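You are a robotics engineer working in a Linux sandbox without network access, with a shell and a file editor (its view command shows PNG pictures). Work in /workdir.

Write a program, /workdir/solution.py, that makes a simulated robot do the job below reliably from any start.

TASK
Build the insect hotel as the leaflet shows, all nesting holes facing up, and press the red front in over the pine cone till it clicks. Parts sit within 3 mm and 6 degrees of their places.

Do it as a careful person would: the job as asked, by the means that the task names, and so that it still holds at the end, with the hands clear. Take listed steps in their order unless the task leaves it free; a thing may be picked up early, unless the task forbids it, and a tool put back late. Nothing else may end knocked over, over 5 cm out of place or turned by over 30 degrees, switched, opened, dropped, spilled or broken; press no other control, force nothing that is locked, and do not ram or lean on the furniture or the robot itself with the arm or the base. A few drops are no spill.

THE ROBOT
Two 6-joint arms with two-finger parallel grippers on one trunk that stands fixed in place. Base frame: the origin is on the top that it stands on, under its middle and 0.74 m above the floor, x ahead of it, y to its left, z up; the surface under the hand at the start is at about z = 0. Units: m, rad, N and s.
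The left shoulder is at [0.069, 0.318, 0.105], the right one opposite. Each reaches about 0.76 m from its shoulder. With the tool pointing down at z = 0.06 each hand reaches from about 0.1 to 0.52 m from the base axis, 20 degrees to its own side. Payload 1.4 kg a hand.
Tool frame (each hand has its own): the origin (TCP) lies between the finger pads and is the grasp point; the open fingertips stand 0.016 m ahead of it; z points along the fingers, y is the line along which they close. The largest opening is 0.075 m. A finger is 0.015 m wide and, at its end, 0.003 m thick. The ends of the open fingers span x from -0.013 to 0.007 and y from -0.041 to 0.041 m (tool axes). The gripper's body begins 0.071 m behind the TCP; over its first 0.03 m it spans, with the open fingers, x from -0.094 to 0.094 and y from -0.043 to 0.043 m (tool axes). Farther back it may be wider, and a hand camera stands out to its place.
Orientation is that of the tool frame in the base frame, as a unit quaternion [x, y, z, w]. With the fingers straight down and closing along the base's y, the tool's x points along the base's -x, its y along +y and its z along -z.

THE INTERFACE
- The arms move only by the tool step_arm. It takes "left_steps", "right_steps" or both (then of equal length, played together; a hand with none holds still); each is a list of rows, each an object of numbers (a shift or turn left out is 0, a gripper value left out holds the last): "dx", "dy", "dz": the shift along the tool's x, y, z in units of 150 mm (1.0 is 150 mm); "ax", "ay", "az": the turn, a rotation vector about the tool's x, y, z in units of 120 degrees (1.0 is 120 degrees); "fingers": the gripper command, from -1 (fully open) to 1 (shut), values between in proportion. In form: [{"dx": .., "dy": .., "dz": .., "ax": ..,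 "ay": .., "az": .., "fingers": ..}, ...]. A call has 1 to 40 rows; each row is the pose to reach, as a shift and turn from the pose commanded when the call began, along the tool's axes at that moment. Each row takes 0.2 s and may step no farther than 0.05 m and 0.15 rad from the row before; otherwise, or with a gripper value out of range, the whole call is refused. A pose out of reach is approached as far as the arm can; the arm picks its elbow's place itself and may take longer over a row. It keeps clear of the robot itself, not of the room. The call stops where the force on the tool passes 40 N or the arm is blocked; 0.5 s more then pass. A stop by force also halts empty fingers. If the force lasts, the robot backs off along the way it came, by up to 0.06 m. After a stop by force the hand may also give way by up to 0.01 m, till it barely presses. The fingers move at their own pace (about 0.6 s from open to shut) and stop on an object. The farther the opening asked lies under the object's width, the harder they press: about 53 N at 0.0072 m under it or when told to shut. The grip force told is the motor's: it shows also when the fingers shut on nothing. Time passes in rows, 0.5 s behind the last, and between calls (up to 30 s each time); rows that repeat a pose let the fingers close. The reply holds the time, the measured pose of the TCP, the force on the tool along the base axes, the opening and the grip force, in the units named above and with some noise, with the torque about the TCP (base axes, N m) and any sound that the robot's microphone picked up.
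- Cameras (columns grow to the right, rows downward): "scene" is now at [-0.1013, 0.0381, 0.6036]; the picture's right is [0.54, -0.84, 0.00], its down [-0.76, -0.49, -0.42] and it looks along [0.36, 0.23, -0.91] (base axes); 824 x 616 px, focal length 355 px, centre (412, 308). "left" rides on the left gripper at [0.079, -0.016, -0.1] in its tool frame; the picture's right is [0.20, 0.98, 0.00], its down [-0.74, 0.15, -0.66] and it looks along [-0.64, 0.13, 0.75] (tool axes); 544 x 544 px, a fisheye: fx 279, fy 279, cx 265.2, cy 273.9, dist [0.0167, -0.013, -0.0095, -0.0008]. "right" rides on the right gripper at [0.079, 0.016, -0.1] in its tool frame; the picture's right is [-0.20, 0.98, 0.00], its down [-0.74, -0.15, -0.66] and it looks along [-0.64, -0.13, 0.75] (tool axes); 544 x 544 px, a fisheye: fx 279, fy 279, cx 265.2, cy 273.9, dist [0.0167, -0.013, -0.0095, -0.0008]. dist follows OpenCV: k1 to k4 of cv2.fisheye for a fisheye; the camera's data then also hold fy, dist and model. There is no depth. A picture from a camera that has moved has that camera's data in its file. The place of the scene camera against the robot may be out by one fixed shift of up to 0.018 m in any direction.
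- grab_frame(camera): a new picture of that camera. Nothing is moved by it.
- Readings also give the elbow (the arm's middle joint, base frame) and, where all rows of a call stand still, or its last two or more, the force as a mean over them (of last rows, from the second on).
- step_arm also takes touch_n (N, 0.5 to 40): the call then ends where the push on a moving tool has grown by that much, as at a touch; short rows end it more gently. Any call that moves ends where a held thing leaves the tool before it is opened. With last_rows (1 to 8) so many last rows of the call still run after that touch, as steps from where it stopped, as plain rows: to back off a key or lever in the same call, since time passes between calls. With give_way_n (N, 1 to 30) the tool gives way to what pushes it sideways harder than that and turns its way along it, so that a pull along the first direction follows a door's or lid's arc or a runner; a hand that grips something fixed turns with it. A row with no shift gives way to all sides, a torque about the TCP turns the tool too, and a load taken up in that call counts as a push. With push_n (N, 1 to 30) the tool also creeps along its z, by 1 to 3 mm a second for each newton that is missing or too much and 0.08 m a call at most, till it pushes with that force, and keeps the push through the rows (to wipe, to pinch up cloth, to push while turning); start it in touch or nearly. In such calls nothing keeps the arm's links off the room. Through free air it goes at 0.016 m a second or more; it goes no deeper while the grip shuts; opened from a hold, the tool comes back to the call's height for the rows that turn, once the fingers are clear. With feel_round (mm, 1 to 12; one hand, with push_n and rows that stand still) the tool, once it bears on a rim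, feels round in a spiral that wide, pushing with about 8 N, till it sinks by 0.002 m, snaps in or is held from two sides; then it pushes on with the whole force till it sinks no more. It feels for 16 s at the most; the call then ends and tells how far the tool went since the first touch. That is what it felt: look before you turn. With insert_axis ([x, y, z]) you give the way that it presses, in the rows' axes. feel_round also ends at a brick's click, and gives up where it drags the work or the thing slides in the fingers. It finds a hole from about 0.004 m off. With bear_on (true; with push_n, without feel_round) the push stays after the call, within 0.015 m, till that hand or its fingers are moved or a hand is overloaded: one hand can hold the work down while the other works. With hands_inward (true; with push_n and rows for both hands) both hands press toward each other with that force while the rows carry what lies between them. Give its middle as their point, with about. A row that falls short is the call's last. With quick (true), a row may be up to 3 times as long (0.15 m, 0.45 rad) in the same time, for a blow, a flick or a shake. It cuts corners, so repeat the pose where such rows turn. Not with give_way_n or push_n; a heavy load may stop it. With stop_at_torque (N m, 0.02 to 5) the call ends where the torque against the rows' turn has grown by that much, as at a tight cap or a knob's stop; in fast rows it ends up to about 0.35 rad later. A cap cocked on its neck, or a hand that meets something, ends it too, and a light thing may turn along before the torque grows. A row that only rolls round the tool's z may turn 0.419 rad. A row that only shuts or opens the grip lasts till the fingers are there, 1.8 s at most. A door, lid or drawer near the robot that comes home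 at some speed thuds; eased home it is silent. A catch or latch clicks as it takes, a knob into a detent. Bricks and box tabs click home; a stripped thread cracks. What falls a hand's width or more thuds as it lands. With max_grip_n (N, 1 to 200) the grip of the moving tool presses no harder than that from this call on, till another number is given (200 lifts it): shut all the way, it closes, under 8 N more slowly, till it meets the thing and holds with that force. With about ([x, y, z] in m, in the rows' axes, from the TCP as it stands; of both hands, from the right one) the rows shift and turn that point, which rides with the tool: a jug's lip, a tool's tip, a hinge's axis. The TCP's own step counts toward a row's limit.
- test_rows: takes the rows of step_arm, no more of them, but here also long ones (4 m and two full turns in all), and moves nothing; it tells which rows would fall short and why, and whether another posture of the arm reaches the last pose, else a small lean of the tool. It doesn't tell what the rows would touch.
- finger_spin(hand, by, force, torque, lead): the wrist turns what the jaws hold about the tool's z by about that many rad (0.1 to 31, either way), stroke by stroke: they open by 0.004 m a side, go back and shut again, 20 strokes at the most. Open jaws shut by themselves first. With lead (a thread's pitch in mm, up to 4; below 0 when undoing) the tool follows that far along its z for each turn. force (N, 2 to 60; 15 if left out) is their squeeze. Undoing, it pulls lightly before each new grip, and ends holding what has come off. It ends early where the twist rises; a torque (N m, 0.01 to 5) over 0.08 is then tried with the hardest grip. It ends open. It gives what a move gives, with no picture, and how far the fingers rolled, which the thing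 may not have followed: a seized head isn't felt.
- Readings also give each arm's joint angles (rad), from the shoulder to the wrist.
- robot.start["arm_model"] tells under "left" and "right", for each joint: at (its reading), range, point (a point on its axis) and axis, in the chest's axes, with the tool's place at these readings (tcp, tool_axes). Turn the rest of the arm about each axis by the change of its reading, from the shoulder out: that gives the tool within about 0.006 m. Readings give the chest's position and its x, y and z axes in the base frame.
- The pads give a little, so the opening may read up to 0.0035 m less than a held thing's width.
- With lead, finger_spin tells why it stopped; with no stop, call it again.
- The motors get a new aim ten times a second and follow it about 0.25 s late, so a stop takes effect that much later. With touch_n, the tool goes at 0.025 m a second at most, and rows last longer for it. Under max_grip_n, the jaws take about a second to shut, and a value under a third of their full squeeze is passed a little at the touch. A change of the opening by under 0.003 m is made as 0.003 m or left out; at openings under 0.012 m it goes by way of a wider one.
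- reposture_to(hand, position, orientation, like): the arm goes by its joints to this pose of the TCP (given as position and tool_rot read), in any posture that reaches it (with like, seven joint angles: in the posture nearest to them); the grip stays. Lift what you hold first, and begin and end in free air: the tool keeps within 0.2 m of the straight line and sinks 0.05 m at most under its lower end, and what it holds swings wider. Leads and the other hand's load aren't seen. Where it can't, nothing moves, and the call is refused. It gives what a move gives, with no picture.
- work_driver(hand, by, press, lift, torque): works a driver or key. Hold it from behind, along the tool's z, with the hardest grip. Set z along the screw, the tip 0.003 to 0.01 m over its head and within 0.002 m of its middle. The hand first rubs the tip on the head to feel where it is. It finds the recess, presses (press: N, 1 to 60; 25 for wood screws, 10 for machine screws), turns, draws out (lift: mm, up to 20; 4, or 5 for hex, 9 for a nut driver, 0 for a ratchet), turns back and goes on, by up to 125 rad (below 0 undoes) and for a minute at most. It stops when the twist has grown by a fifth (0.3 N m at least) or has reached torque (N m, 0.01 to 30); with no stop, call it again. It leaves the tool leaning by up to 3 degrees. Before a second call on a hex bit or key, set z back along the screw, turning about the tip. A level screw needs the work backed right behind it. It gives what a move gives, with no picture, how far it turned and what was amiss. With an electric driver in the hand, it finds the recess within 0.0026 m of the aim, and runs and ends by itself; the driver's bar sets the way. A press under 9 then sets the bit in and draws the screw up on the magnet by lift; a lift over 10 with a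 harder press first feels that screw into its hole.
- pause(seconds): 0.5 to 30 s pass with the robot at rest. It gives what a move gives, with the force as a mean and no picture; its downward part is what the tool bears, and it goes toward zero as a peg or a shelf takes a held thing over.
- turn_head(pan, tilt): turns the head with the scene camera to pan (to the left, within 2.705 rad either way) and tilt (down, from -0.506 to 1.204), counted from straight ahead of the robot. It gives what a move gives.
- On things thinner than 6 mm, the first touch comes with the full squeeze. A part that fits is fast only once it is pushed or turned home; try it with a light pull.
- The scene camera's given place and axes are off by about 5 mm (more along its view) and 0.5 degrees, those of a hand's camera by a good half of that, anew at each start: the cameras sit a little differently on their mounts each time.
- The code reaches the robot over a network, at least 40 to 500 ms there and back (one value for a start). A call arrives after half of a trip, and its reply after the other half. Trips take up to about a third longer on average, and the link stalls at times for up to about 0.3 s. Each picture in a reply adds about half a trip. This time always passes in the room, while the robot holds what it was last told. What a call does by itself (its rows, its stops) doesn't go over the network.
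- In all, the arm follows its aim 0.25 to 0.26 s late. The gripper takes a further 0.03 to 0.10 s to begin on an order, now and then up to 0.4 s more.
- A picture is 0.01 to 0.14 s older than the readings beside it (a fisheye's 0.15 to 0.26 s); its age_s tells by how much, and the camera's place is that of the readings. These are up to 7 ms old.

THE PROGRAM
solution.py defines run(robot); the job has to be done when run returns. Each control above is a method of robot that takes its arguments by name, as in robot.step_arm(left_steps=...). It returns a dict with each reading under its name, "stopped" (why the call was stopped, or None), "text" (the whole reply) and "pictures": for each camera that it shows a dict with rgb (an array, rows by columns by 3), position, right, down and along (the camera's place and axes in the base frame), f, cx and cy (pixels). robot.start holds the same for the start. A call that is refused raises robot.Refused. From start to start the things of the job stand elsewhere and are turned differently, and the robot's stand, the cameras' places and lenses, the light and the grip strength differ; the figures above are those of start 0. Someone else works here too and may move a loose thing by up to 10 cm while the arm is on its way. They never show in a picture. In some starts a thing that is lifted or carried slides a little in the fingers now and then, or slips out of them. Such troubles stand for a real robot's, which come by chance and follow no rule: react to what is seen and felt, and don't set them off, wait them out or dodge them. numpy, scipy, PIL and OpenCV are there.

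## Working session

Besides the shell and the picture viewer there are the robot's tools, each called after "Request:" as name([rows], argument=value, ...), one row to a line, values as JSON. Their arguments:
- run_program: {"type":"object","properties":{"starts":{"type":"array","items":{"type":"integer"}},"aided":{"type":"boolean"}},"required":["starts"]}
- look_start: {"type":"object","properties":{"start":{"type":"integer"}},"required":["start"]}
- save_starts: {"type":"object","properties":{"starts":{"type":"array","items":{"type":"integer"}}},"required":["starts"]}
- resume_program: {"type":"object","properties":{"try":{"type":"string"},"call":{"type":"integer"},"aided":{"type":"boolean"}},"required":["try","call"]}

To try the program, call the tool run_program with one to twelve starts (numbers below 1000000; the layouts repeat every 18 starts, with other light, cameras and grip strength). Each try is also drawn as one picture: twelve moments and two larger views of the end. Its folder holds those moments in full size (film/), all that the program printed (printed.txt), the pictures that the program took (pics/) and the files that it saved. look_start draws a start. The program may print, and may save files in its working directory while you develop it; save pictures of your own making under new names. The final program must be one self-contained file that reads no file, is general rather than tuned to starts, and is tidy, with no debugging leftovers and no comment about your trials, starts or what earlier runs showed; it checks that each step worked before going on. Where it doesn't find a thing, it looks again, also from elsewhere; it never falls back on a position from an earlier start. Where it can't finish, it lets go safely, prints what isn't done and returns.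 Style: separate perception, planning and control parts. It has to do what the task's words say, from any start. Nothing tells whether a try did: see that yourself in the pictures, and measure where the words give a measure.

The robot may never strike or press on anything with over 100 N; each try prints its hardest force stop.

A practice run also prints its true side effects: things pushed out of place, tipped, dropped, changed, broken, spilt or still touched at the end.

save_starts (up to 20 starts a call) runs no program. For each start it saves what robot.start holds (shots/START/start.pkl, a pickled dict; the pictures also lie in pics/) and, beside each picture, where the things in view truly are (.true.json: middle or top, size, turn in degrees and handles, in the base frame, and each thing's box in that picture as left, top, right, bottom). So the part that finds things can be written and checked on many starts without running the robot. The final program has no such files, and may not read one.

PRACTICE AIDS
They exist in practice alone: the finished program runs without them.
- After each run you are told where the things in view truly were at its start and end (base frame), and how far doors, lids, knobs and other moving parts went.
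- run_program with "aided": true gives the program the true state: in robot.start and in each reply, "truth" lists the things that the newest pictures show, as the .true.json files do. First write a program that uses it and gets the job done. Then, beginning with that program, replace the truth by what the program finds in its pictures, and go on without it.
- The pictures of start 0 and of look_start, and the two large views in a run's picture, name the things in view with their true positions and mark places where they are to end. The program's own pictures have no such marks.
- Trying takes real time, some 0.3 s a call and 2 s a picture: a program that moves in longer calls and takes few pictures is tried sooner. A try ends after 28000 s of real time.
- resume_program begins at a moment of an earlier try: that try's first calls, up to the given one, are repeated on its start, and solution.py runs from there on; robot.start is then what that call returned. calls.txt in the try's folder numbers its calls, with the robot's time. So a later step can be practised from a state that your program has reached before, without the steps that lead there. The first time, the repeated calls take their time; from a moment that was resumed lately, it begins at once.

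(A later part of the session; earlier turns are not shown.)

```bash
cd /workdir && cat src/a_geometry.py src/b_kit.py
```

```text
"""Builds the insect hotel of the leaflet with two arms.

The parts of this file: geometry and kinematics, the kit's shapes, perception,
planning, control and the job itself. Poses are 4 x 4 matrices in the base
frame, lengths are metres unless a comment says millimetres.
"""
import contextlib
import copy
import functools
import itertools

import cv2
import numpy as np
from scipy import ndimage
from scipy.spatial import ConvexHull
from scipy.spatial.transform import Rotation

# =============================================================================
# Geometry and kinematics
# =============================================================================

MM = 1e-3
DEG = np.pi / 180
HANDS = ("left", "right")
OTHER = {"left": "right", "right": "left"}


def make_pose(position=(0, 0, 0), rotation=None):
    pose = np.eye(4)
    pose[:3, 3] = position
    if rotation is not None:
        pose[:3, :3] = rotation
    return pose


def turn(axis, angle):
    """A pure rotation about the coordinate axis 0, 1 or 2, as a pose; a stack of them for many angles."""
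    pose = np.tile(np.eye(4), (*np.shape(angle), 1, 1))
    i, j = (axis + 1) % 3, (axis + 2) % 3
    pose[..., i, i] = pose[..., j, j] = np.cos(angle)
    pose[..., j, i] = np.sin(angle)
    pose[..., i, j] = -pose[..., j, i]
    return pose


def shift(x=0.0, y=0.0, z=0.0):
    return make_pose((x, y, z))


def level_pose(x, y, z, yaw):
    return shift(x, y, z) @ turn(2, yaw)


def yaw_of(pose):
    return np.arctan2(pose[1, 0], pose[0, 0])


def inverse(pose):
    return np.linalg.inv(pose)


def apply(pose, points):
    """The points carried by a pose, or by each of a stack of poses."""
    origin = pose[:3, 3] if pose.ndim == 2 else pose[..., None, :3, 3]
    return np.asarray(points) @ np.swapaxes(pose[..., :3, :3], -1, -2) + origin


def unit(vectors):
    return vectors / np.maximum(np.linalg.norm(vectors, axis=-1, keepdims=True), 1e-12)


def nudged(pose, change):
    """The pose shifted by change[:3] and turned about its own origin by change[3:], in base axes."""
    change = np.asarray(change, float)
    result = pose + np.zeros((*change.shape[:-1], 4, 4))
    result[..., :3, :3] = Rotation.from_rotvec(change[..., 3:]).as_matrix() @ pose[..., :3, :3]
    result[..., :3, 3] += change[..., :3]
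    return result


def difference(pose, reference):
    """The change that `nudged` needs to take the reference to the pose."""
    rotation = Rotation.from_matrix(pose[..., :3, :3] @ np.swapaxes(reference[..., :3, :3], -1, -2))
    return np.concatenate([pose[..., :3, 3] - reference[..., :3, 3], rotation.as_rotvec()], axis=-1)


def gap(pose, reference):
    """The distance and the angle between two poses."""
    change = difference(pose, reference)
    return np.linalg.norm(change[..., :3], axis=-1), np.linalg.norm(change[..., 3:], axis=-1)


def spread(position, angle, axes=None):
    """The information matrix of a pose known to these standard deviations along the given axes."""
    sigma = np.concatenate([np.broadcast_to(position, 3), np.broadcast_to(angle, 3)])
    basis = np.eye(6) if axes is None else np.kron(np.eye(2), axes[:3, :3])
    return basis @ np.diag(sigma ** -2.0) @ basis.T


def carried(information, source, target):
    """What is known about the source pose, as information about a target pose that is rigid with it."""
    lever = np.eye(6)
    lever[:3, 3:] = np.cross(np.eye(3), source[:3, 3] - target[:3, 3]).T
    return lever.T @ information @ lever


def spread_out(points, first, count):
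    """The indices of so many points that lie far from each other, beginning with the given one."""
    chosen = [first]
    while len(chosen) < min(count, len(points)):
        chosen.append(np.linalg.norm(points[:, None] - points[chosen], axis=2).min(axis=1).argmax())
    return chosen


class Kinematics:
    """One arm. Its six angles are zero with the upper arm upright, the forearm level and the tool down."""

    SHOULDER, UPPER_ARM, FOREARM, WRIST = 0.02, 0.264, (0.245, 0.06), 0.074
    TOOL = np.array([0.044, 0.0, 0.1663])
    AXES = [(2, 1), (1, 1), (1, 1), (1, 1), (0, -1), (2, -1)]
    JOINTS = [0, 1, 3, 4, 5, 6]

    def __init__(self, hand, start):
        model = start["arm_model"][hand]
        self.base = np.add(start["chest position"], [*model["point"][0][:2], model["point"][1][2]])
        mirror = np.sign(model["axis"][0][2])
        signs = np.array([mirror, 1, 1, 1, mirror, mirror])
        zero = np.array([0, 0, 1, 1, 1, 0]) * np.pi / 2
        self.limits = np.sort((np.array(model["range"])[self.JOINTS].T - zero) * signs, axis=0)
        self.links = np.array([make_pose(self.base), shift(self.SHOULDER), shift(z=self.UPPER_ARM),
                               shift(self.FOREARM[0], 0, self.FOREARM[1]), shift(z=-self.WRIST), shift(),
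                               turn(1, np.pi) @ make_pose(self.TOOL)])

    def frames(self, angles, links=None):
        """The frames in which the six joints turn, then the tool's, for one posture or a stack of them."""
        links = self.links if links is None else links
        frames = [links[0] + np.zeros((*angles.shape[:-1], 4, 4))]
        for joint, (axis, sign) in enumerate(self.AXES):
            frames.append(frames[-1] @ turn(axis, sign * angles[..., joint]) @ links[joint + 1])
        return np.stack(frames, axis=-3)

    def tool(self, angles):
        return self.frames(angles)[..., -1, :, :]

    def axes(self, frames):
        return np.stack([sign * frames[..., joint, :3, axis] for joint, (axis, sign) in enumerate(self.AXES)], axis=-2)

    def torques(self, angles, point, force):
        """The joint torques with which the arm exerts this force at this point."""
        frames = self.frames(angles)
        return np.sum(np.cross(point - frames[:6, :3, 3], force) * self.axes(frames), axis=-1)

    def angles(self, tool):
        """The angles for a tool pose or a stack of them; NaN beyond the arm's length."""
        rotation = tool[..., :3, :3]
        wrist = tool[..., :3, 3] - rotation @ self.TOOL - self.base
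        swing = np.arctan2(wrist[..., 1], wrist[..., 0])
        cos, sin = np.cos(swing)[..., None], np.sin(swing)[..., None]
        rotation = rotation * [-1, 1, -1]
        outward = cos * rotation[..., 0, :] + sin * rotation[..., 1, :]
        across = cos * rotation[..., 1, :] - sin * rotation[..., 0, :]
        pitch = np.arctan2(outward[..., 2], rotation[..., 2, 2])
        lean = np.arcsin(np.clip(across[..., 2], -1, 1))
        roll = -np.arctan2(across[..., 0], across[..., 1])
        x = np.hypot(wrist[..., 0], wrist[..., 1]) - self.SHOULDER + self.WRIST * np.sin(pitch)
        z = wrist[..., 2] + self.WRIST * np.cos(pitch)
        upper, fore = self.UPPER_ARM, np.hypot(*self.FOREARM)
        with np.errstate(invalid="ignore"):
            bend = np.arccos((x * x + z * z - upper ** 2 - fore ** 2) / (2 * upper * fore))
        shoulder = np.arctan2(x, z) - np.arctan2(fore * np.sin(bend), upper + fore * np.cos(bend))
        elbow = bend - np.arctan2(*self.FOREARM)
        return np.stack([swing, shoulder, elbow, pitch - shoulder - elbow, lean, roll], axis=-1)

    def margin(self, angles):
        """How far the joints stay from their ends and the elbow from stretching (rad); negative when beyond."""
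        room = np.minimum(angles - self.limits[0], self.limits[1] - angles).min(axis=-1)
        bend = angles[..., 2] + np.arctan2(*self.FOREARM)
        return np.nan_to_num(np.minimum(room, 0.5 * (bend - 0.25)), nan=-1.0)


class Solid:
    """A convex body, given by its corners."""

    def __init__(self, corners):
        self.corners = np.asarray(corners, float)
        self.hull = ConvexHull(self.corners)
        first = np.unique(self.hull.equations.round(6) + 0.0, axis=0, return_index=True)[1]
        self.planes = self.hull.equations[first]

    def distance(self, points):
        """A lower bound of the distance to the body; negative inside."""
        return (points @ self.planes[:, :3].T + self.planes[:, 3]).max(axis=-1)

    def hides(self, points, eye, grown):
        """Which lines of sight from the points to the eye pass through the body, grown by so much."""
        start = points @ self.planes[:, :3].T + self.planes[:, 3] - grown
        slope = self.planes[:, :3] @ eye + self.planes[:, 3] - grown - start
        crossing = -start / np.where(np.abs(slope) < 1e-12, 1e-12, slope)
        enters = np.where(slope <= -1e-12, crossing, 0.0).max(axis=1)
        leaves = np.where(slope > -1e-12, crossing, 1.0).min(axis=1)
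        return np.maximum(enters, 0.0) < np.minimum(leaves, 1.0)

    def edges(self):
        """Each edge's two ends and the normals of its two faces."""
        normals = self.hull.equations[:, :3]
        for face, neighbours in enumerate(self.hull.neighbors):
            for corner, other in enumerate(neighbours):
                if other > face and normals[face] @ normals[other] < 0.99999:
                    start, end = self.corners[np.delete(self.hull.simplices[face], corner)]
                    yield start, end, normals[face], normals[other]


def prism(outline, bottom, top):
    """An upright prism over a convex outline, all in millimetres."""
    return Solid([(x * MM, y * MM, z * MM) for x, y in outline for z in (bottom, top)])


def box(xs, ys, zs):
    """A box between two values along each axis, in millimetres."""
    return prism(itertools.product(xs, ys), *zs)


def turned_body(profile, centre=(0, 0), sides=28):
    """A body of revolution about an upright axis from (radius, height) pairs, in millimetres."""
    angles = np.arange(sides) * 2 * np.pi / sides
    return Solid([((centre[0] + r * np.cos(a)) * MM, (centre[1] + r * np.sin(a)) * MM, z * MM)
                  for r, z in profile for a in angles])


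class Shape:
    """A union of convex solids, with sample points along all edges that a camera can see on it.

    `holes` are (x, y, z, radius) in millimetres: round openings in a face that looks up.
    """

    def __init__(self, solids, holes=(), spacing=3 * MM):
        self.solids = solids
        self.holes = np.reshape(holes, (-1, 4)) * MM
        self.corners = np.vstack([solid.corners for solid in solids])
        self.radius = np.linalg.norm(self.corners, axis=1).max()
        rows = []
        for solid in solids:
            for start, end, first, second in solid.edges():
                count = max(1, round(np.linalg.norm(end - start) / spacing))
                for share in (np.arange(count) + 0.5) / count:
                    rows.append([start + share * (end - start), unit(end - start), first, second])
        rows = list(np.array(rows)[self._stands_out(np.array(rows))])
        for x, y, z, radius in self.holes:
            for angle in np.linspace(0, 2 * np.pi, max(4, round(2 * np.pi * radius / spacing)), endpoint=False):
                cos, sin = np.cos(angle), np.sin(angle)
                rows.append([(x + radius * cos, y + radius * sin, z), (-sin, cos, 0), (0, 0, 1), (0, 0, 1)])
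        self.points, self.tangents, self.first, self.second = np.array(rows, float).transpose(1, 0, 2)
        bend = np.sum(self.first * self.second, axis=1)
        self.on_hole = bend > 0.999999
        self.smooth = (bend > 0.85) & ~self.on_hole

    def _stands_out(self, rows):
        """Which edge samples are not mere seams between two solids."""
        points, first, second = rows[:, 0], rows[:, 2], rows[:, 3]
        bend = np.sum(first * second, axis=1, keepdims=True)
        beside = [points + 0.2 * MM * unit(a - bend * b) - 0.02 * MM * b for a, b in ((first, second), (second, first))]
        return (self.distance(beside[0]) > 0) & (self.distance(beside[1]) > 0)

    def distance(self, points):
        return np.min([solid.distance(points) for solid in self.solids], axis=0)

    def hides(self, points, eye, grown=0.0):
        return np.any([solid.hides(points, eye, grown) for solid in self.solids], axis=0)

    def visible(self, eye):
        """The indices of the edge samples that show as edges from this point."""
        sight = unit(eye - self.points)
        first, second = np.sum(sight * self.first, axis=1), np.sum(sight * self.second, axis=1)
        outline = first * second < 0
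        crease = ~self.smooth & (np.minimum(first, second) > np.where(self.on_hole, 0.25, 0.05))
        chosen = np.flatnonzero(outline | crease)
        return chosen[~self.hides(self.points[chosen], eye, -0.15 * MM)]


# =============================================================================
# The shapes of the gripper and of the kit, in millimetres
# =============================================================================

SIDES = (1, -1)
FULL_OPENING = 75 * MM
PINCH = shift(-1 * MM, 0, 8 * MM)
FINGERTIPS = MM * np.array([(7.5, 0, 16), (-8, 0, 16)])


def finger_solids(opening, sections):
    """Both fingers from their cross-sections: (z, front x, back x, inner y, outer y)."""
    half = opening / 2 / MM
    return [Solid(MM * np.array([(x, side * (half + y), z) for z, front, back, inner, outer in pair
                                 for x in (front, back) for y in (inner, outer)]))
            for side in SIDES for pair in zip(sections, sections[1:])]


FINGER_LOOKS = [(12.5, 7.5, -8, 0, 1.9), (-13.8, 7.5, -27.9, 0.1, 6.4), (-48.5, 7.5, -54, 1.7, 20.6)]
FINGER_BULK = [(16, 7.5, -8, 0, 2.5), (-12, 7.5, -36, 0, 6.5), (-56, 7.5, -92, 0, 24)]
FINGER_RAIL = Shape([box((-100, 10), (-70, 70), (-90, -54))], spacing=1)
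PALM = box((-97, 7), (-43, 43), (-100, -56))
CAMERA_BOX = Solid(MM * np.array([(x, y, z) for x, z in ((77, -100), (93, -84), (108, -98), (92, -115))
                                  for y in (-38, 38)]))
CAMERA_BRACKET = box((-15, 92), (-20, 20), (-125, -105))
ARM_LINKS = [(joint, Shape([box(*sizes)], spacing=1)) for joint, sizes in (
    (1, ((-60, 35), (-48, 48), (-105, 35))), (2, ((-32, 32), (-45, 45), (-264, 35))),
    (3, ((-275, 35), (-42, 42), (-45, 35))), (4, ((-90, 45), (-35, 35), (-35, 74))))]


@functools.lru_cache(maxsize=None)
def gripper_shape(opening):
    """What of the gripper stands in the way of its own camera."""
    return Shape(finger_solids(opening, FINGER_BULK) + [box((-100, 10), (-70, 70), (-200, -54))], spacing=1)


MAT_TOP, FLOOR, RIM, APEX, GABLE_BASE = 12, 20, 72, 158.1, 67
ROOF_WALL, DOVETAIL = 14.2, 74.2


def along_roof(side, from_apex, inward):
    """A point of the hotel's left (1) or right (-1) roof wall."""
    return APEX - (from_apex + inward) / 2 ** 0.5, side * (from_apex - inward) / 2 ** 0.5


def hotel_shape():
    """The frame. Its origin lies on the table under the middle of its box, x points to the gable."""
    walls, length, inner_apex = (FLOOR, RIM), (APEX - GABLE_BASE) * 2 ** 0.5, APEX - ROOF_WALL * 2 ** 0.5
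    solids = [prism([(-67, -91), (-67, 91), (67, 91), (67, -91), (APEX, 0)], MAT_TOP, FLOOR),
              prism([(126, inner_apex - 126), (126, 126 - inner_apex), (inner_apex, 0)], 13, 66),
              prism([(APEX, 0), (APEX + 6.4, 6.4), (APEX + 6.4, -6.4), (APEX + 12.8, 0)], MAT_TOP, 91.5)]
    for side in SIDES:
        solids += [box((59 * side, 67 * side), (-91, 91), walls), box((-59, 59), (83 * side, 91 * side), walls),
                   prism([(67, 40 * side), (67, (inner_apex - 67) * side), (inner_apex - 40, 40 * side)], 13, 66)]
        for half in SIDES:
            solids += [box((55 * side, 66 * side), (5 * half, 90 * half), walls),
                       box((5 * half, 66 * half), (79 * side, 90 * side), walls)]
        for outline in ([(7, 7), (ROOF_WALL, ROOF_WALL), (length - ROOF_WALL, ROOF_WALL), (length - 7, 7)],
                        [(0, 0), (7, 7), (DOVETAIL - 13.5, 7), (DOVETAIL - 10, 0)],
                        [(length, 0), (length - 7, 7), (DOVETAIL + 13.5, 7), (DOVETAIL + 10, 0)]):
            solids.append(prism([along_roof(side, *point) for point in outline], *walls))
    return Shape(solids)


def tray_shape():
    """The mat with the hotel's jig, the tube rack and the stands for the boards, in the jig's axes."""
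    solids = [box((-84, 195), (-400, 400), (0, MAT_TOP)), box((-78.5, -68.5), (-79, 79), (MAT_TOP, 24))]
    solids += [box(xs, (149, 371), (MAT_TOP, 19)) for xs in ((-71, -63), (-37, -3), (23, 31))]
    solids += [box((-70, 30), ys, (MAT_TOP, 19)) for ys in ((149, 157), (183, 217), (243, 277), (303, 337), (363, 371))]
    for side in SIDES:
        solids.append(box((-64, 15), (92.5 * side, 102.5 * side), (MAT_TOP, 24)))
        solids += [box(xs, (y + 5.3 * side, y + 15.3 * side), (MAT_TOP, 23))
                   for xs in ((53, 72), (138, 157)) for y in (-165, -225, -290, -355)]
    return Shape(solids, spacing=5 * MM)


HOTEL, TRAY = hotel_shape(), tray_shape()
HOTEL_IN_JIG = Shape(HOTEL.solids + TRAY.solids, spacing=4 * MM)
HOTEL_BULK = Shape([prism(HOTEL.solids[0].corners[::2, :2] / MM, 0, RIM)], spacing=1)
HOTEL_COLOUR, ANY_PART = (29, 47, 0.22), (-16, 170, 0.2)
TABLE_TOP = box((-400, 290), (-660, 620), (-1, 1))
BACKDROP = [box((244 + 0.42 * height, 600), (-700, 700), (0, height + 20)) for height in range(0, 330, 20)]

UPRIGHT, ON_ITS_SIDE, ON_ITS_FACE, UPSIDE_DOWN = np.eye(4), turn(1, np.pi / 2), turn(0, np.pi / 2), turn(0, np.pi)


class Kind:
    """A sort of part. In its own axes z is up as it sits in the hotel.

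    `colour` is a range of hue (degrees) and the least saturation, `turns` the number of its
    symmetries about z, `rests` the ways in which it can lie. Each of its `grips` is a closing axis,
    the width across it, the point to pinch and a cost; the tool may come from any side.
    """

    def __init__(self, name, shape, colour, turns, rests, grips, weight=0.3, squeeze=200, scaly=False,
                 marks=None, marked_face=(0, 0, 1), lookalikes=(UPRIGHT, UPSIDE_DOWN)):
        self.name, self.shape, self.colour, self.rests, self.squeeze = name, shape, colour, rests, squeeze
        self.weight, self.round = weight, turns > 2
        self.symmetries = turn(2, np.arange(turns) * 2 * np.pi / turns)
        self.bottom, self.top = shape.corners[:, 2].min(), shape.corners[:, 2].max()
        points = np.random.default_rng(0).uniform(shape.corners.min(axis=0), shape.corners.max(axis=0), (4000, 3))
        points = points[shape.distance(points) < -2.2 * MM]
        self.inside = points[spread_out(points, 0, 30)]
        self.scaly, self.marks = scaly, marks and [MM * np.array(points) for points in marks]
        self.marked_face, self.lookalikes = marked_face, np.array(lookalikes)
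        pitches = np.arange(-180, 180, 10) * DEG
        closing = {0: turn(2, np.pi / 2), 1: np.eye(4), 2: turn(0, np.pi / 2)}
        grasps = [(make_pose(MM * np.array(point)) @ closing[axis] @ turn(2, yaw) @ turn(1, np.pi - pitch) @ inverse(PINCH),
                   width * MM, cost)
                  for axis, width, point, cost, yaws in grips
                  for yaw in np.arange(yaws) * 2 * np.pi / yaws for pitch in pitches]
        grasps = [grasp for grasp in grasps if self._fits_the_hand(*grasp[:2])]
        self.grasps, self.widths, self.grasp_costs = (np.array(column) for column in zip(*grasps))

    def period(self, rest):
        """The turn about the vertical after which the part, resting so, has the same outline."""
        return 2 * np.pi / len(self.symmetries) if abs(rest[2, 2]) > 0.5 else np.pi * (1 if len(self.shape.solids) == 1 else 2)

    def mismatch(self, poses, reference):
        """Roughly how far the part's outline in these poses lies from that in the reference pose."""
        distance, angle = gap(poses, reference)
        return distance + self.shape.radius * angle

    def _fits_the_hand(self, grasp, width):
        points = apply(inverse(grasp), self.shape.points)
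        return (min(solid.distance(points).min() for solid in (PALM, CAMERA_BOX)) > 8 * MM
                and gripper_shape(round(width + 2 * MM, 3)).distance(points).min() > 0)


def block_shape(xs, ys, holes):
    return Shape([box((-xs / 2, xs / 2), (-ys / 2, ys / 2), (-34, 34))], holes)


def divider_kind(name, length, notch):
    """A divider with its notch in the upper (1) or the lower (-1) half."""
    solids = [box((-length / 2, length / 2), (-4.7, 4.7), (-26 * notch, 0))]
    solids += [box((5 * side, length / 2 * side), (-4.7, 4.7), (0, 26 * notch)) for side in SIDES]
    grips = [(1, 9.4, (x, 0, 10), abs(x) / 60, 1) for x in ((-20, 20, -42, 42) if notch > 0 else (0, -55, 55))]
    grips += [(2, 52, (x, 3, 0), 1, 2) for x in (-35, 35)]
    return Kind(name, Shape(solids), (24, 48, 0.17), 2, [UPRIGHT, ON_ITS_FACE], grips)


def front_shape():
    slots = [(9.3, -39.5, 39.5), (20.2, 13, 34.5), (20.2, -34.5, -13), (45.9, -10.6, 10.6)]
    return Shape([prism([(-29, -70), (-29, 70), (41, 0)], -3, 3), turned_body([(5, 3), (8, 21)], sides=16)]
                 + [box((x - 30.9, x - 27.1), ys, (0, 3.05)) for x, *ys in slots])


def board_shape():
    return Shape([box((-72.5, 72.5), (-4.3, 4.3), (-39.5, 39.5)),
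                  prism([(-9.75, -4.3), (9.75, -4.3), (-13.25, -11.3), (13.25, -11.3)], -31.5, 20)])


BLOCK_HOLES = [(x * side, -5.5 * side, 34, radius) for side in SIDES
               for x, radius in ((-17, 2.6), (-4, 3.6), (8, 2.1), (18, 1.7))]
BRICK_HOLES = [(11.6 * (i - 1.5), 11.6 * (j - 2.5), 34, 2.75) for i in range(4) for j in range(6)]

TUBE = Kind("bamboo tube", Shape([turned_body([(11.8, -34), (11.8, 34)])], [(0, 0, 34, 6.8)]),
            (39, 64, 0.27), 24, [UPRIGHT, ON_ITS_SIDE],
            [(1, 24, (0, 0, 28), 0, 1), (1, 24, (4, 0, 20), 0.2, 1), (1, 24, (4, 0, -18), 0.3, 1)],
            marks=[[(radius * np.cos(a), radius * np.sin(a), 34) for a in range(6)] for radius in (2, 9.3)])
BLOCK = Kind("drilled block", block_shape(49, 24, BLOCK_HOLES), (21, 36, 0.27), 2, [UPRIGHT, ON_ITS_SIDE, ON_ITS_FACE],
             [(0, 49, (0, 0, 28), 0, 1), (1, 24, (0, 0, 28), 0, 1)] + [(0, 49, (0, 4, z), 0.3, 1) for z in (20, -18)]
             + [(1, 24, (12 * side, 0, z), 0.4, 1) for side in SIDES for z in (22, -18)],
             marks=[[hole[:3] for hole in BLOCK_HOLES if hole[3] > 2.5], [(x, 0, 34) for x in (-21, -11, 11, 21)]])
BRICK = Kind("nesting brick", block_shape(49, 73, BRICK_HOLES), (10, 23, 0.3), 2, [UPRIGHT, ON_ITS_SIDE, ON_ITS_FACE],
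             [(0, 49, (0, 0, 27), 0, 1), (0, 49, (0, 0, 14), 0.3, 1), (2, 68, (0, 0, 0), 1, 2)]
             + [(0, 49, (0, 16 * side, 16), 0.4, 1) for side in SIDES],
             marks=[[hole[:3] for hole in BRICK_HOLES], [(11.6 * i, 11.6 * j, 34) for i in range(-1, 2) for j in range(-2, 3)]],
             lookalikes=turn(0, np.arange(4) * np.pi / 2))
BUNDLE = Kind("reed bundle", Shape([turned_body([(23.5, -34), (23.5, 34)])]), (35, 58, 0.25), 24,
              [UPRIGHT, ON_ITS_SIDE], [(1, 47.5, (0, 0, 27), 0, 1), (1, 47.5, (0, 0, -15), 0.3, 1)])
CONE = Kind("pine cone",
            Shape([turned_body([(10, -20.5), (18, -14), (20.5, -4), (19, 6), (14, 15), (7, 20.5)], sides=16)]),
            (10, 38, 0.18), 24, [UPRIGHT], [(1, 42, (0, 0, 0), 0, 1)], squeeze=20, scaly=True)
SHORT_DIVIDER, LONG_DIVIDER = divider_kind("short divider", 117, 1), divider_kind("long divider", 165, -1)
FRONT = Kind("red front", front_shape(), (-16, 9, 0.4), 1, [UPRIGHT], [(1, 15, (0, 0, 16), 0, 12)])
BOARD = Kind("roof board", board_shape(), (80, 170, 0.2), 1, [UPRIGHT, turn(0, -np.pi / 2), turn(0, np.pi / 2)],
             [(1, 8.6, (x, 0, z), abs(x) / 80, 2) for x, z in ((0, 32), (-45, 28), (45, 28))],
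             marks=[[(x * side, y, z) for side in SIDES for z in (-10, 0, 10)] for x, y in ((45, -4.3), (5, -11.3))],
             marked_face=(0, -1, 0), lookalikes=(UPRIGHT, turn(2, np.pi)))
KINDS = [FRONT, BOARD, BRICK, LONG_DIVIDER, SHORT_DIVIDER, BUNDLE, TUBE, BLOCK, CONE]


class Seat:
    """A part's place in the hotel and the way into it.

    The fits are tighter than the arm is exact, so each way in leads a corner of the part (`lead`,
    in the part's axes) into the opening and then slides it along walls or neighbours, against which
    the soft arm gives way. A step of `way` is that corner's shift in x and y, its height over the
    rim, and the part's lean toward x and y and its turn, in degrees. The part ends `depth` under
    the rim; where the fingers find no room it may be let go up to `drop` higher.
    """

    def __init__(self, kind, x, y, way, lead=None, yaw=0, depth=RIM - FLOOR, drop=0):
        self.kind, self.depth, self.drop = kind, depth * MM, drop * MM
        self.lead = make_pose(MM * np.array(lead)) if lead else shift(z=kind.bottom)
        self.pose = level_pose(x * MM, y * MM, (RIM - depth) * MM - self.lead[2, 3], yaw * DEG)
        self.way = np.array([self.step(*step) for step in way])
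        self.above = shift(z=20 * MM) @ self.way[0]

    def step(self, x, y, height, lean_x=0, lean_y=0, yaw=0):
        change = [x * MM, y * MM, height * MM + self.depth, -lean_y * DEG, lean_x * DEG, yaw * DEG]
        return self.pose @ nudged(self.lead, change) @ inverse(self.lead)


def divider_seat(kind, length, yaw):
    """One end feels for its groove, then the other."""
    way = [(7, 0, 4, -5), (7, 0, -4, -5), (-5, 0, -4, -5), (-6, 6, -4, -5), (-6, -6, -4, -5), (-6, 0, -4, -5),
           (-6, 0, -5, 1), (-6, 0, -5, 1, 0, 3), (-6, 0, -5, 1, 0, -3), (-5, 0, -6, 1), (-2, 0, -16)]
    return Seat(kind, 0, 0, way, (-length / 2, 0, -26), yaw)


def corner_tube_seat(far, left):
    way = [(-2.5 * far, -12 * left, 5), (-2.5 * far, -12 * left, -12), (2 * far, -12 * left, -12),
           (3 * far, 4 * left, -14)]
    return Seat(TUBE, -29.85 + 12.55 * far, 41.85 + 24.75 * left, way, drop=20)


def block_seat(place):
    """Each block but the first comes in along the one before it."""
    aside = -5 if place else 5
    way = [(3, 5, 4, -8), (3, aside, 4, -8), (3, aside, -3.5, -8), (-7, aside, -3.5, -8), (-5, aside, -14), (-2, -4, -14)]
    return Seat(BLOCK, -29.85, -66.6 + 24.5 * place, way, (-24.5, 0, -34), drop=20)


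def board_seat(side):
    """The board finds the roof wall and the ridge post, then its key slides over into the groove."""
    eave = -side
    way = [(4 * eave, 6, 4, 8 * eave), (-5 * eave, -6, 4, 8 * eave), (-5 * eave, -6, -4, 8 * eave),
           (9 * eave, -6, -4, 8 * eave), (6 * eave, -6, -8), (0, -3, -16)]
    return Seat(BOARD, *along_roof(side, DOVETAIL, -4.5), way, (13 * eave, -11, -31.5), -90 + 45 * side)


SEATS = [
    divider_seat(SHORT_DIVIDER, 117, 0),
    divider_seat(LONG_DIVIDER, 165, 90),
    *[corner_tube_seat(far, left) for left in SIDES for far in SIDES],
    Seat(TUBE, -42.4, 41.85, [(12.5, 0, 5), (12.5, 0, -12), (-4, 0, -14)], drop=20),
    Seat(TUBE, -17.3, 41.85, [(13, 0, 5), (-5, 0, 5), (-4, 0, -14)], drop=20),
    *[block_seat(place) for place in range(3)],
    Seat(BRICK, 29.85, 41.85, [(3, -3, 4, -8, 6), (3, -3, -3.5, -8, 6), (-7, 7, -3.5, -8, 6), (-5, 5, -14)],
         (-24.5, 36.5, -34), drop=20),
    Seat(BUNDLE, 29.85, -29.4, [(3, -5, 4, -8), (3, -5, -3.5, -8), (-6, -5, -3.5, -8), (-5, -5, -14), (0, 4, -14)],
         (-23.5, 0, -34), drop=20),
    Seat(TUBE, 17.3, -66.6, [(3, -6, 5), (3, 3, 5), (3, 3, -12), (-4, -4, -14)], drop=20),
    Seat(TUBE, 42.4, -66.6, [(6, -6, 5), (-5, 5, 5), (-5, 5, -12), (0, -4, -14)], drop=20),
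    Seat(CONE, 93, 0, [(0, 0, 5), (0, 0, -14)], drop=22),
    Seat(FRONT, 96.4, 0, [(-4, 0, 4, 6), (-4, 0, -3.5, 6), (7, 0, -3.5, 6), (7, 0, -4, 2, 0, 2), (7, 0, -5, 0, 0, -2),
                          (4, 0, -7)], (41, 0, -3), depth=6),
    board_seat(1),
    board_seat(-1),
]
```

```bash
cd /workdir && cat src/c1_view.py src/c2_calibration.py src/c3_scene.py
```

```text
# =============================================================================
# Perception
# =============================================================================

class View:
    """A picture with its lens, the camera's pose and the things known to stand in its way."""

    def __init__(self, picture):
        axes = np.array([picture["right"], picture["down"], picture["along"]], float).T
        self.pose = make_pose(picture["position"], Rotation.from_matrix(axes).as_matrix())
        self.rgb = np.asarray(picture["rgb"], np.uint8)
        self.focal = np.array([picture["f"], picture.get("fy", picture["f"])], float)
        self.centre = np.array([picture["cx"], picture["cy"]], float)
        self.fisheye = np.array(picture["dist"], float) if picture.get("model") == "fisheye" else None
        self.blockers = []
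        self.white = np.full(3, 180.0)

    @functools.lru_cache(maxsize=8)
    def channels(self):
        """Brightness and two colour differences."""
        red, green, blue = cv2.split(self.rgb.astype(np.float32))
        return cv2.merge([cv2.GaussianBlur(0.3 * red + 0.5 * green + 0.2 * blue, (0, 0), 0.6),
                          cv2.GaussianBlur(red - green, (0, 0), 0.9),
                          cv2.GaussianBlur(0.5 * (red + green) - blue, (0, 0), 0.9)])

    @functools.lru_cache(maxsize=8)
    def smoothed(self):
        return cv2.GaussianBlur(self.rgb, (0, 0), 1.0)

    def colours(self, points):
        """Red, green and blue where the points show, with the table taken as white."""
        pixels = np.clip(self.project(points).round().astype(int), 0, np.array(self.rgb.shape[1::-1]) - 1)
        return self.smoothed()[pixels[..., 1], pixels[..., 0]] / self.white

    def tints(self, points):
        return tints_of(self.colours(points))

    def for_edges_of(self, kind):
        """The view in which to fit such a part: for a scaly one, one that shows its silhouette only."""
        if not kind.scaly:
            return self
        view = copy.copy(self)
        mask = cv2.GaussianBlur(200.0 * has_colour(tints_of(self.smoothed() / self.white), kind.colour), (0, 0), 2)
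        view.rgb = np.dstack([mask.astype(np.uint8)] * 3)
        return view

    @property
    def eye(self):
        return self.pose[:3, 3]

    def project(self, points):
        local = (points - self.eye) @ self.pose[:3, :3]
        if self.fisheye is None:
            return self.centre + self.focal * local[..., :2] / np.maximum(local[..., 2:], 1e-3)
        radius = np.maximum(np.hypot(local[..., 0], local[..., 1]), 1e-9)
        angle = np.minimum(np.arctan2(radius, local[..., 2]), 1.4)
        bent = angle * np.polyval([*self.fisheye[::-1], 1.0], angle ** 2)
        return self.centre + self.focal * local[..., :2] * (bent / radius)[..., None]

    def contains(self, pixels, border=4):
        size = np.array(self.rgb.shape[1::-1])
        inside = np.all((pixels >= border) & (pixels < size - 1 - border), axis=-1)
        if self.fisheye is not None:
            inside &= np.linalg.norm(pixels - self.centre, axis=-1) < 1.07 * self.focal[0] - border
        return inside

    def shows(self, points, others=()):
        """Which points lie in the picture and not behind a blocker or another (shape, pose)."""
        shown = self.contains(self.project(points))
        for shape, pose, grown in [*self.blockers, *((shape, pose, 0.7 * MM) for shape, pose in others)]:
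            back = inverse(pose)
            eye = apply(back, self.eye)
            local = apply(back, points)
            near = shown & (np.linalg.norm(np.cross(eye, unit(local - eye)), axis=1) < shape.radius + grown)
            if near.any():
                shown[near] = ~shape.hides(local[near], eye, grown)
        return shown

    def outline(self, shape, pose, others=()):
        """The shape's visible edge samples: indices, points, pixels and normals in the picture."""
        chosen = shape.visible(apply(inverse(pose), self.eye))
        chosen = chosen[self.shows(apply(pose, shape.points[chosen]), others)]
        points = apply(pose, shape.points[chosen])
        pixels = self.project(points)
        along = self.project(points + 0.1 * MM * shape.tangents[chosen] @ pose[:3, :3].T) - pixels
        return chosen, points, pixels, unit(along)[:, ::-1] * [1, -1]

    def edge_strength(self, pixels, normals, reach):
        """The contrast across each edge sample at whole pixel steps from -reach to reach."""
        steps = np.arange(-reach - 0.5, reach + 1)[None, :, None]
        line = pixels[:, None] + steps * normals[:, None]
        along = (normals[:, ::-1] * [1, -1])[:, None]
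        profile = sum(sample(self.channels(), line + side * along) for side in (-1.5, 0, 1.5)) / 3
        return np.linalg.norm(np.diff(profile, axis=1), axis=2)

    @functools.lru_cache(maxsize=6)
    def edge_map(self, blur):
        """Where there are edges and how they run: their normals at the doubled angle, blurred."""
        dy, dx = np.gradient(self.channels(), axis=(0, 1))
        xx, yy, xy = (dx * dx).sum(axis=2), (dy * dy).sum(axis=2), (dx * dy).sum(axis=2)
        return cv2.GaussianBlur(np.dstack([xx - yy, 2 * xy]) / (xx + yy + 100.0)[..., None], (0, 0), blur)


def tints_of(colours):
    """Hue, saturation and value."""
    if not colours.size:
        return colours
    return cv2.cvtColor(colours.astype(np.float32).reshape(1, -1, 3), cv2.COLOR_RGB2HSV).reshape(colours.shape)


def has_colour(tints, colour):
    lowest, highest, palest = colour
    return ((tints[..., 0] - lowest) % 360 <= highest - lowest) & (tints[..., 1] >= palest) & (tints[..., 2] > 0.05)


def likeness(tints, colour):
    """One for the colour itself, zero for the grey of table and mat, and a share for what may be any part."""
    return np.where(has_colour(tints, colour), 1.0, 0.4 * has_colour(tints, ANY_PART))


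def sample(image, pixels):
    """The image's values at a two-dimensional array of pixels."""
    return cv2.remap(image, pixels.astype(np.float32), None, cv2.INTER_LINEAR, borderMode=cv2.BORDER_REPLICATE)


class EdgeMatches:
    """The edges that a picture shows near the outline of a shape."""

    FAINTEST = 2.0

    def __init__(self, view, shape, pose, reach, others=()):
        self.view = view
        self.chosen, points, self.pixels, self.normals = view.outline(shape, pose, others)
        self.local = shape.points[self.chosen]
        sight = apply(inverse(pose), view.eye) - self.local
        crease = np.sum(sight * shape.first[self.chosen], axis=1) * np.sum(sight * shape.second[self.chosen], axis=1) > 0
        self.worth = np.where(shape.on_hole[self.chosen], 0.05, np.where(crease, 0.35, 1.0))
        if not len(points):
            return
        strength = view.edge_strength(self.pixels, self.normals, reach + 1)
        before, here, after = strength[:, :-2], strength[:, 1:-1], strength[:, 2:]
        peak = (here >= before) & (here > after) & (here > self.FAINTEST)
        fraction = 0.5 * (after - before) / np.maximum(2 * here - before - after, 1e-6)
        self.offsets = np.arange(-reach, reach + 1) + np.where(peak, fraction, 0.0)
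        self.salience = peak * here ** 2 / (here ** 2 + 25.0) * np.sqrt(here / strength.max(axis=1, keepdims=True).clip(1e-6))
        moved = view.project(points[:, None] + 0.1 * MM * np.eye(3)) - self.pixels[:, None]
        self.pull = np.sum(moved * self.normals[:, None], axis=2) / (0.1 * MM)

    def residuals(self, pose, tolerance):
        """For each sample the way to its likeliest edge (pixels), that edge's weight, and the Jacobian."""
        points = apply(pose, self.local)
        moved = np.sum((self.view.project(points) - self.pixels) * self.normals, axis=1)
        gaps = self.offsets - moved[:, None]
        weights = self.salience / (1 + (gaps / tolerance) ** 2) ** 2
        best = np.arange(len(gaps)), weights.argmax(axis=1)
        return gaps[best], weights[best], np.hstack([self.pull, np.cross(points - pose[:3, 3], self.pull)])


class Fit:
    """A shape's pose, fitted to the edges in some views.

    `prior` is the information that ties it to `expected`. `support` is the share of the outline
    that the pictures confirm, `count` the number of samples in view, `information` what they tell.
    """

    NOISE = 0.8

    def __init__(self, shape, pose, views, prior, reach=6, others=(), expected=None):
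        expected = pose if expected is None else expected
        self.pose, self.support, self.count, self.information = pose, 0.0, 0, np.zeros((6, 6))
        for reach in [step for step in (24, 12, 6, 3) if step <= reach] + [2]:
            matches = [EdgeMatches(view, shape, self.pose, reach, others) for view in views]
            matches = [match for match in matches if len(match.chosen)]
            if not matches:
                self.support, self.count = 0.0, 0
                return
            for tolerance in reach * np.array([0.8, 0.6, 0.45, 0.45]):
                gaps, weights, jacobian = self._stack(matches, tolerance)
                weighted = jacobian.T * weights / (self.NOISE * max(1.0, reach / 3)) ** 2
                self.information = weighted @ jacobian
                pull = weighted @ gaps - prior @ difference(self.pose, expected)
                self.pose = nudged(self.pose, np.linalg.solve(self.information + prior, pull))
        weights = self._stack(matches, 1.8)[1]
        self.support, self.count = np.average(weights, weights=np.concatenate([m.worth for m in matches])), len(weights)

    def _stack(self, matches, tolerance):
        return [np.concatenate(column) for column in zip(*(m.residuals(self.pose, tolerance) for m in matches))]


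def edge_score(view, shape, poses, blur, others=()):
    """How well the picture's edges run along the shape's outline, for a stack of similar poses."""
    chosen, _, _, normals = view.outline(shape, poses[0], others)
    stride = 1 + len(chosen) // 150
    chosen, normals = chosen[::stride], normals[::stride]
    if len(chosen) < 8:
        return np.zeros(len(poses))
    points = shape.points[chosen] @ poses[:, :3, :3].transpose(0, 2, 1) + poses[:, None, :3, 3]
    doubled = np.stack([normals[:, 0] ** 2 - normals[:, 1] ** 2, 2 * normals[:, 0] * normals[:, 1]], axis=1)
    return np.sum(sample(view.edge_map(blur), view.project(points)) * doubled, axis=2).mean(axis=1)


def search(shape, pose, views, prior, others=(), tries=6, samples=4000):
    """The best fit among all poses that the prior allows."""
    changes = np.random.default_rng(0).multivariate_normal(np.zeros(6), np.linalg.inv(prior), samples)
    changes[0] = 0
    poses = nudged(pose, changes)
    scores = sum(edge_score(view, shape, poses, 4.0, others) for view in views)
    fits = [Fit(shape, start, views, prior, 12, others, pose) for start in poses[np.argsort(-scores)[:tries]]]
    return max(fits, key=lambda fit: fit.support)


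class Calibration:
    """Where an arm's tool and camera truly are for given joint readings, learnt from views of known shapes.

    Each link may be out by a small shift and turn, and the joints bend under the arm's weight.
    """

    MASSES = np.array([1.24, 0.85, 0.85, 0.6])
    UNEXPLAINED = np.diag([0.3 * MM] * 3 + [0.0015] * 3) ** 2

    def __init__(self, kinematics, mount):
        self.kinematics, self.mount = kinematics, mount
        links = np.tile([2 * MM] * 3 + [0.01] * 3, (7, 1))
        links[0, :3] = 12 * MM, 12 * MM, 4 * MM
        for joint, (axis, _) in enumerate(Kinematics.AXES):
            links[joint, 3 + axis] = 0.015 if joint < 3 else 0.035
        self.prior = np.diag(np.concatenate([links.ravel(), [1e-4, 0.003, 0.003, 0.015, 0.015, 1e-4]]) ** -2.0)
        self.information = self.prior
        self.errors = np.zeros(48)
        self.links = kinematics.links
        self.sightings = []

    def _weight_torques(self, angles):
        frames = self.kinematics.frames(angles)
        joints = frames[..., :3, 3]
        centres = np.stack([joints[..., pair, :].mean(axis=-2) for pair in ([1, 2], [2, 3], [4, 5], [5, 6])], axis=-2)
        borne = self.MASSES * (np.arange(4) >= np.array([0, 0, 1, 2, 3, 4])[:, None])
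        levers = borne @ centres - borne.sum(axis=1, keepdims=True) * joints[..., :6, :]
        return np.sum(np.cross(levers, [0, 0, -9.81]) * self.kinematics.axes(frames), axis=-1)

    def frames(self, angles):
        return self.kinematics.frames(angles + self.errors[42:] * self._weight_torques(angles), self.links)

    def tool(self, angles):
        return self.frames(angles)[..., -1, :, :]

    def camera(self, angles):
        return self.tool(angles) @ self.mount

    def angles(self, tool, rounds=4):
        """The readings at which the tool truly has this pose, or each of a stack; NaN if there are none."""
        ideal = angles = self.kinematics.angles(tool)
        for _ in range(rounds):
            angles = angles + ideal - self.kinematics.angles(self.tool(angles))
        return angles

    def _jacobian(self, angles):
        """How the camera's pose changes with each of the errors."""
        frames = self.frames(angles)
        levers = (frames[-1] @ self.mount)[:3, 3] - frames[:, :3, 3]
        columns = []
        for frame, lever in zip(frames, levers):
            axes = frame[:3, :3].T
            columns += [np.hstack([axes, 0 * axes]), np.hstack([np.cross(axes, lever), axes])]
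        axes = self.kinematics.axes(frames) * self._weight_torques(angles)[:, None]
        return np.vstack(columns + [np.hstack([np.cross(axes, levers[:6]), axes])]).T

    def certainty(self, angles):
        """The information about the camera's pose at these readings."""
        jacobian = self._jacobian(angles)
        return np.linalg.inv(jacobian @ np.linalg.solve(self.information, jacobian.T) + 9 * self.UNEXPLAINED)

    def learn(self, angles, camera, information):
        """Takes in one measured pose of the camera."""
        self.sightings.append((angles, camera, information @ np.linalg.inv(np.eye(6) + self.UNEXPLAINED @ information)))
        self.solve()

    def solve(self):
        for _ in range(3 if len(self.sightings) < 10 else 1):
            self.information, pull = self.prior.copy(), -self.prior @ self.errors
            for angles, camera, weight in self.sightings:
                miss, jacobian = difference(camera, self.camera(angles)), self._jacobian(angles)
                if len(self.sightings) > 6:
                    weight = weight / max(1.0, np.sqrt(miss @ weight @ miss / 16))
                self.information += jacobian.T @ weight @ jacobian
                pull += jacobian.T @ weight @ miss
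            self.errors = self.errors + np.linalg.solve(self.information, pull)
            self.links = self.kinematics.links @ nudged(np.eye(4), self.errors[:42].reshape(7, 6))


class Thing:
    """One part. `seat` is set once it sits in the hotel, `ends_known` once it is clear which end has the holes."""

    def __init__(self, kind, pose):
        self.kind, self.pose = kind, pose
        self.seat, self.troubles = None, 0
        self.ends_known = kind.marks is None

    def turn_right_way_round(self, views, others):
        pose = None if self.ends_known else right_way_round(self.kind, self.pose, views, others)
        if pose is not None:
            views = best_views(views, self.kind.shape, pose, others)
            self.pose, self.ends_known = Fit(self.kind.shape, pose, views, spread(2 * MM, 0.02), 6, others).pose, True

    @property
    def position(self):
        return self.pose[:3, 3]


class Scene:
    """All that is known about what stands where."""

    ROBOT = [box((-130, 30), (-32, 32), (0, 750)), turned_body([(50, 0), (50, 60)])]
    ROBOT += [solid for y in (-300, 300) for solid in (turned_body([(48, 0), (48, 140)], (60, y)),
                                                       box((22, 98), (y - 102, y + 102), (0, 8)))]

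    def __init__(self, hotel):
        self.jig = self.hotel = hotel
        self.robot = np.eye(4)
        self.things = []

    def move_hotel(self, pose):
        for thing in self.things:
            if thing.seat:
                thing.pose = pose @ inverse(self.hotel) @ thing.pose
        self.hotel = pose

    def shapes(self, without=None):
        return [(HOTEL, self.hotel)] + [(thing.kind.shape, thing.pose) for thing in self.things if thing is not without]

    def bodies(self, without=None):
        """The corners of each convex body that an arm must keep off."""
        groups = [(self.ROBOT, self.robot), (TRAY.solids + BACKDROP, self.jig)]
        groups += [(shape.solids, pose) for shape, pose in self.shapes(without)]
        return [apply(pose, solid.corners) for solids, pose in groups for solid in solids]

    def occupied(self, points, depth):
        """Which points lie this deep in something."""
        shapes = [(HOTEL_BULK, self.hotel), (TRAY, self.jig), *self.shapes()[1:]]
        return np.any([shape.distance(apply(inverse(pose), points)) < -depth for shape, pose in shapes], axis=0)

    def off_the_mat(self, points):
        """How far the points lie beside the mat; negative over it."""
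        local, corners = apply(inverse(self.jig), points)[..., :2], TRAY.solids[0].corners[:, :2]
        return np.maximum(corners.min(axis=0) - local, local - corners.max(axis=0)).max(axis=-1)

    def ground(self, points):
        return np.where(self.off_the_mat(points) < 0, MAT_TOP * MM, 0.0)

    def loose(self, kind=None):
        return [thing for thing in self.things if not thing.seat and kind in (None, thing.kind)]

    def missing(self, kind):
        return sum(seat.kind is kind for seat in SEATS) - sum(thing.kind is kind for thing in self.things)


def grid(xs, ys, step):
    """Points at z = 0 that fill a rectangle."""
    return np.stack(np.meshgrid(np.arange(*xs, step), np.arange(*ys, step), [0.0]), axis=-1).reshape(-1, 3)


def table_colours(view, points):
    """The colours with which these points of the table show."""
    pixels = view.project(points[view.shows(points)]).astype(int)
    return view.rgb[pixels[:, 1], pixels[:, 0]].astype(float)


def white_of(colours):
    """The bare table's colour, from samples of which some lie in shadow or on other things."""
    colours = colours[colours.min(axis=1) >= np.percentile(colours.min(axis=1), 40)] + 1
    return np.median(colours / colours[:, 1:2], axis=0) * np.median(colours[:, 1])


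def find_hotel(view):
    """The hotel's pose on the table as the scene camera shows it, or None."""
    view.white = white_of(table_colours(view, grid((0.05, 0.16), (-0.2, 0.2), 0.01)))
    places = grid((0.15, 0.55), (-0.5, 0.5), 0.01)
    inside = grid((-0.06, 0.1), (-0.08, 0.09), 0.02) + [0, 0, 0.045]
    wooden = has_colour(view.tints(places[:, None] + inside), HOTEL_COLOUR).mean(axis=1)
    for _ in range(4):
        place = places[(wooden >= wooden.max() - 0.03) & (np.linalg.norm(places - places[wooden.argmax()], axis=1) < 0.08)]
        fit = search(HOTEL, make_pose(place.mean(axis=0)), [view], spread((0.02, 0.02, 0.01), (0.01, 0.01, 0.12)), tries=10)
        if fit.support > 0.5:
            return level_pose(*fit.pose[:2, 3], 0, yaw_of(fit.pose))
        wooden[np.linalg.norm(places - place.mean(axis=0), axis=1) < 0.1] = 0
    return None


def find_mount(views, opening, mount):
    """A hand camera's pose in the tool's axes, from where the fingers show in its views."""
    views = [copy.copy(view) for view in views]
    for view in views:
        view.pose, view.blockers = mount, [(FINGER_RAIL, np.eye(4), 0.0)]
    fingers = Shape(finger_solids(opening, FINGER_LOOKS), spacing=2 * MM)
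    return inverse(search(fingers, np.eye(4), views, spread(3 * MM, 0.005), tries=4).pose) @ mount


def arm_blockers(arm):
    """The parts of an arm, as things that stand in a camera's way."""
    frames = arm.model.frames(arm.angles)
    blockers = [(gripper_shape(round(arm.opening, 3)), frames[-1], 1.5 * MM)]
    return blockers + [(shape, frames[joint], 5 * MM) for joint, shape in ARM_LINKS]
```

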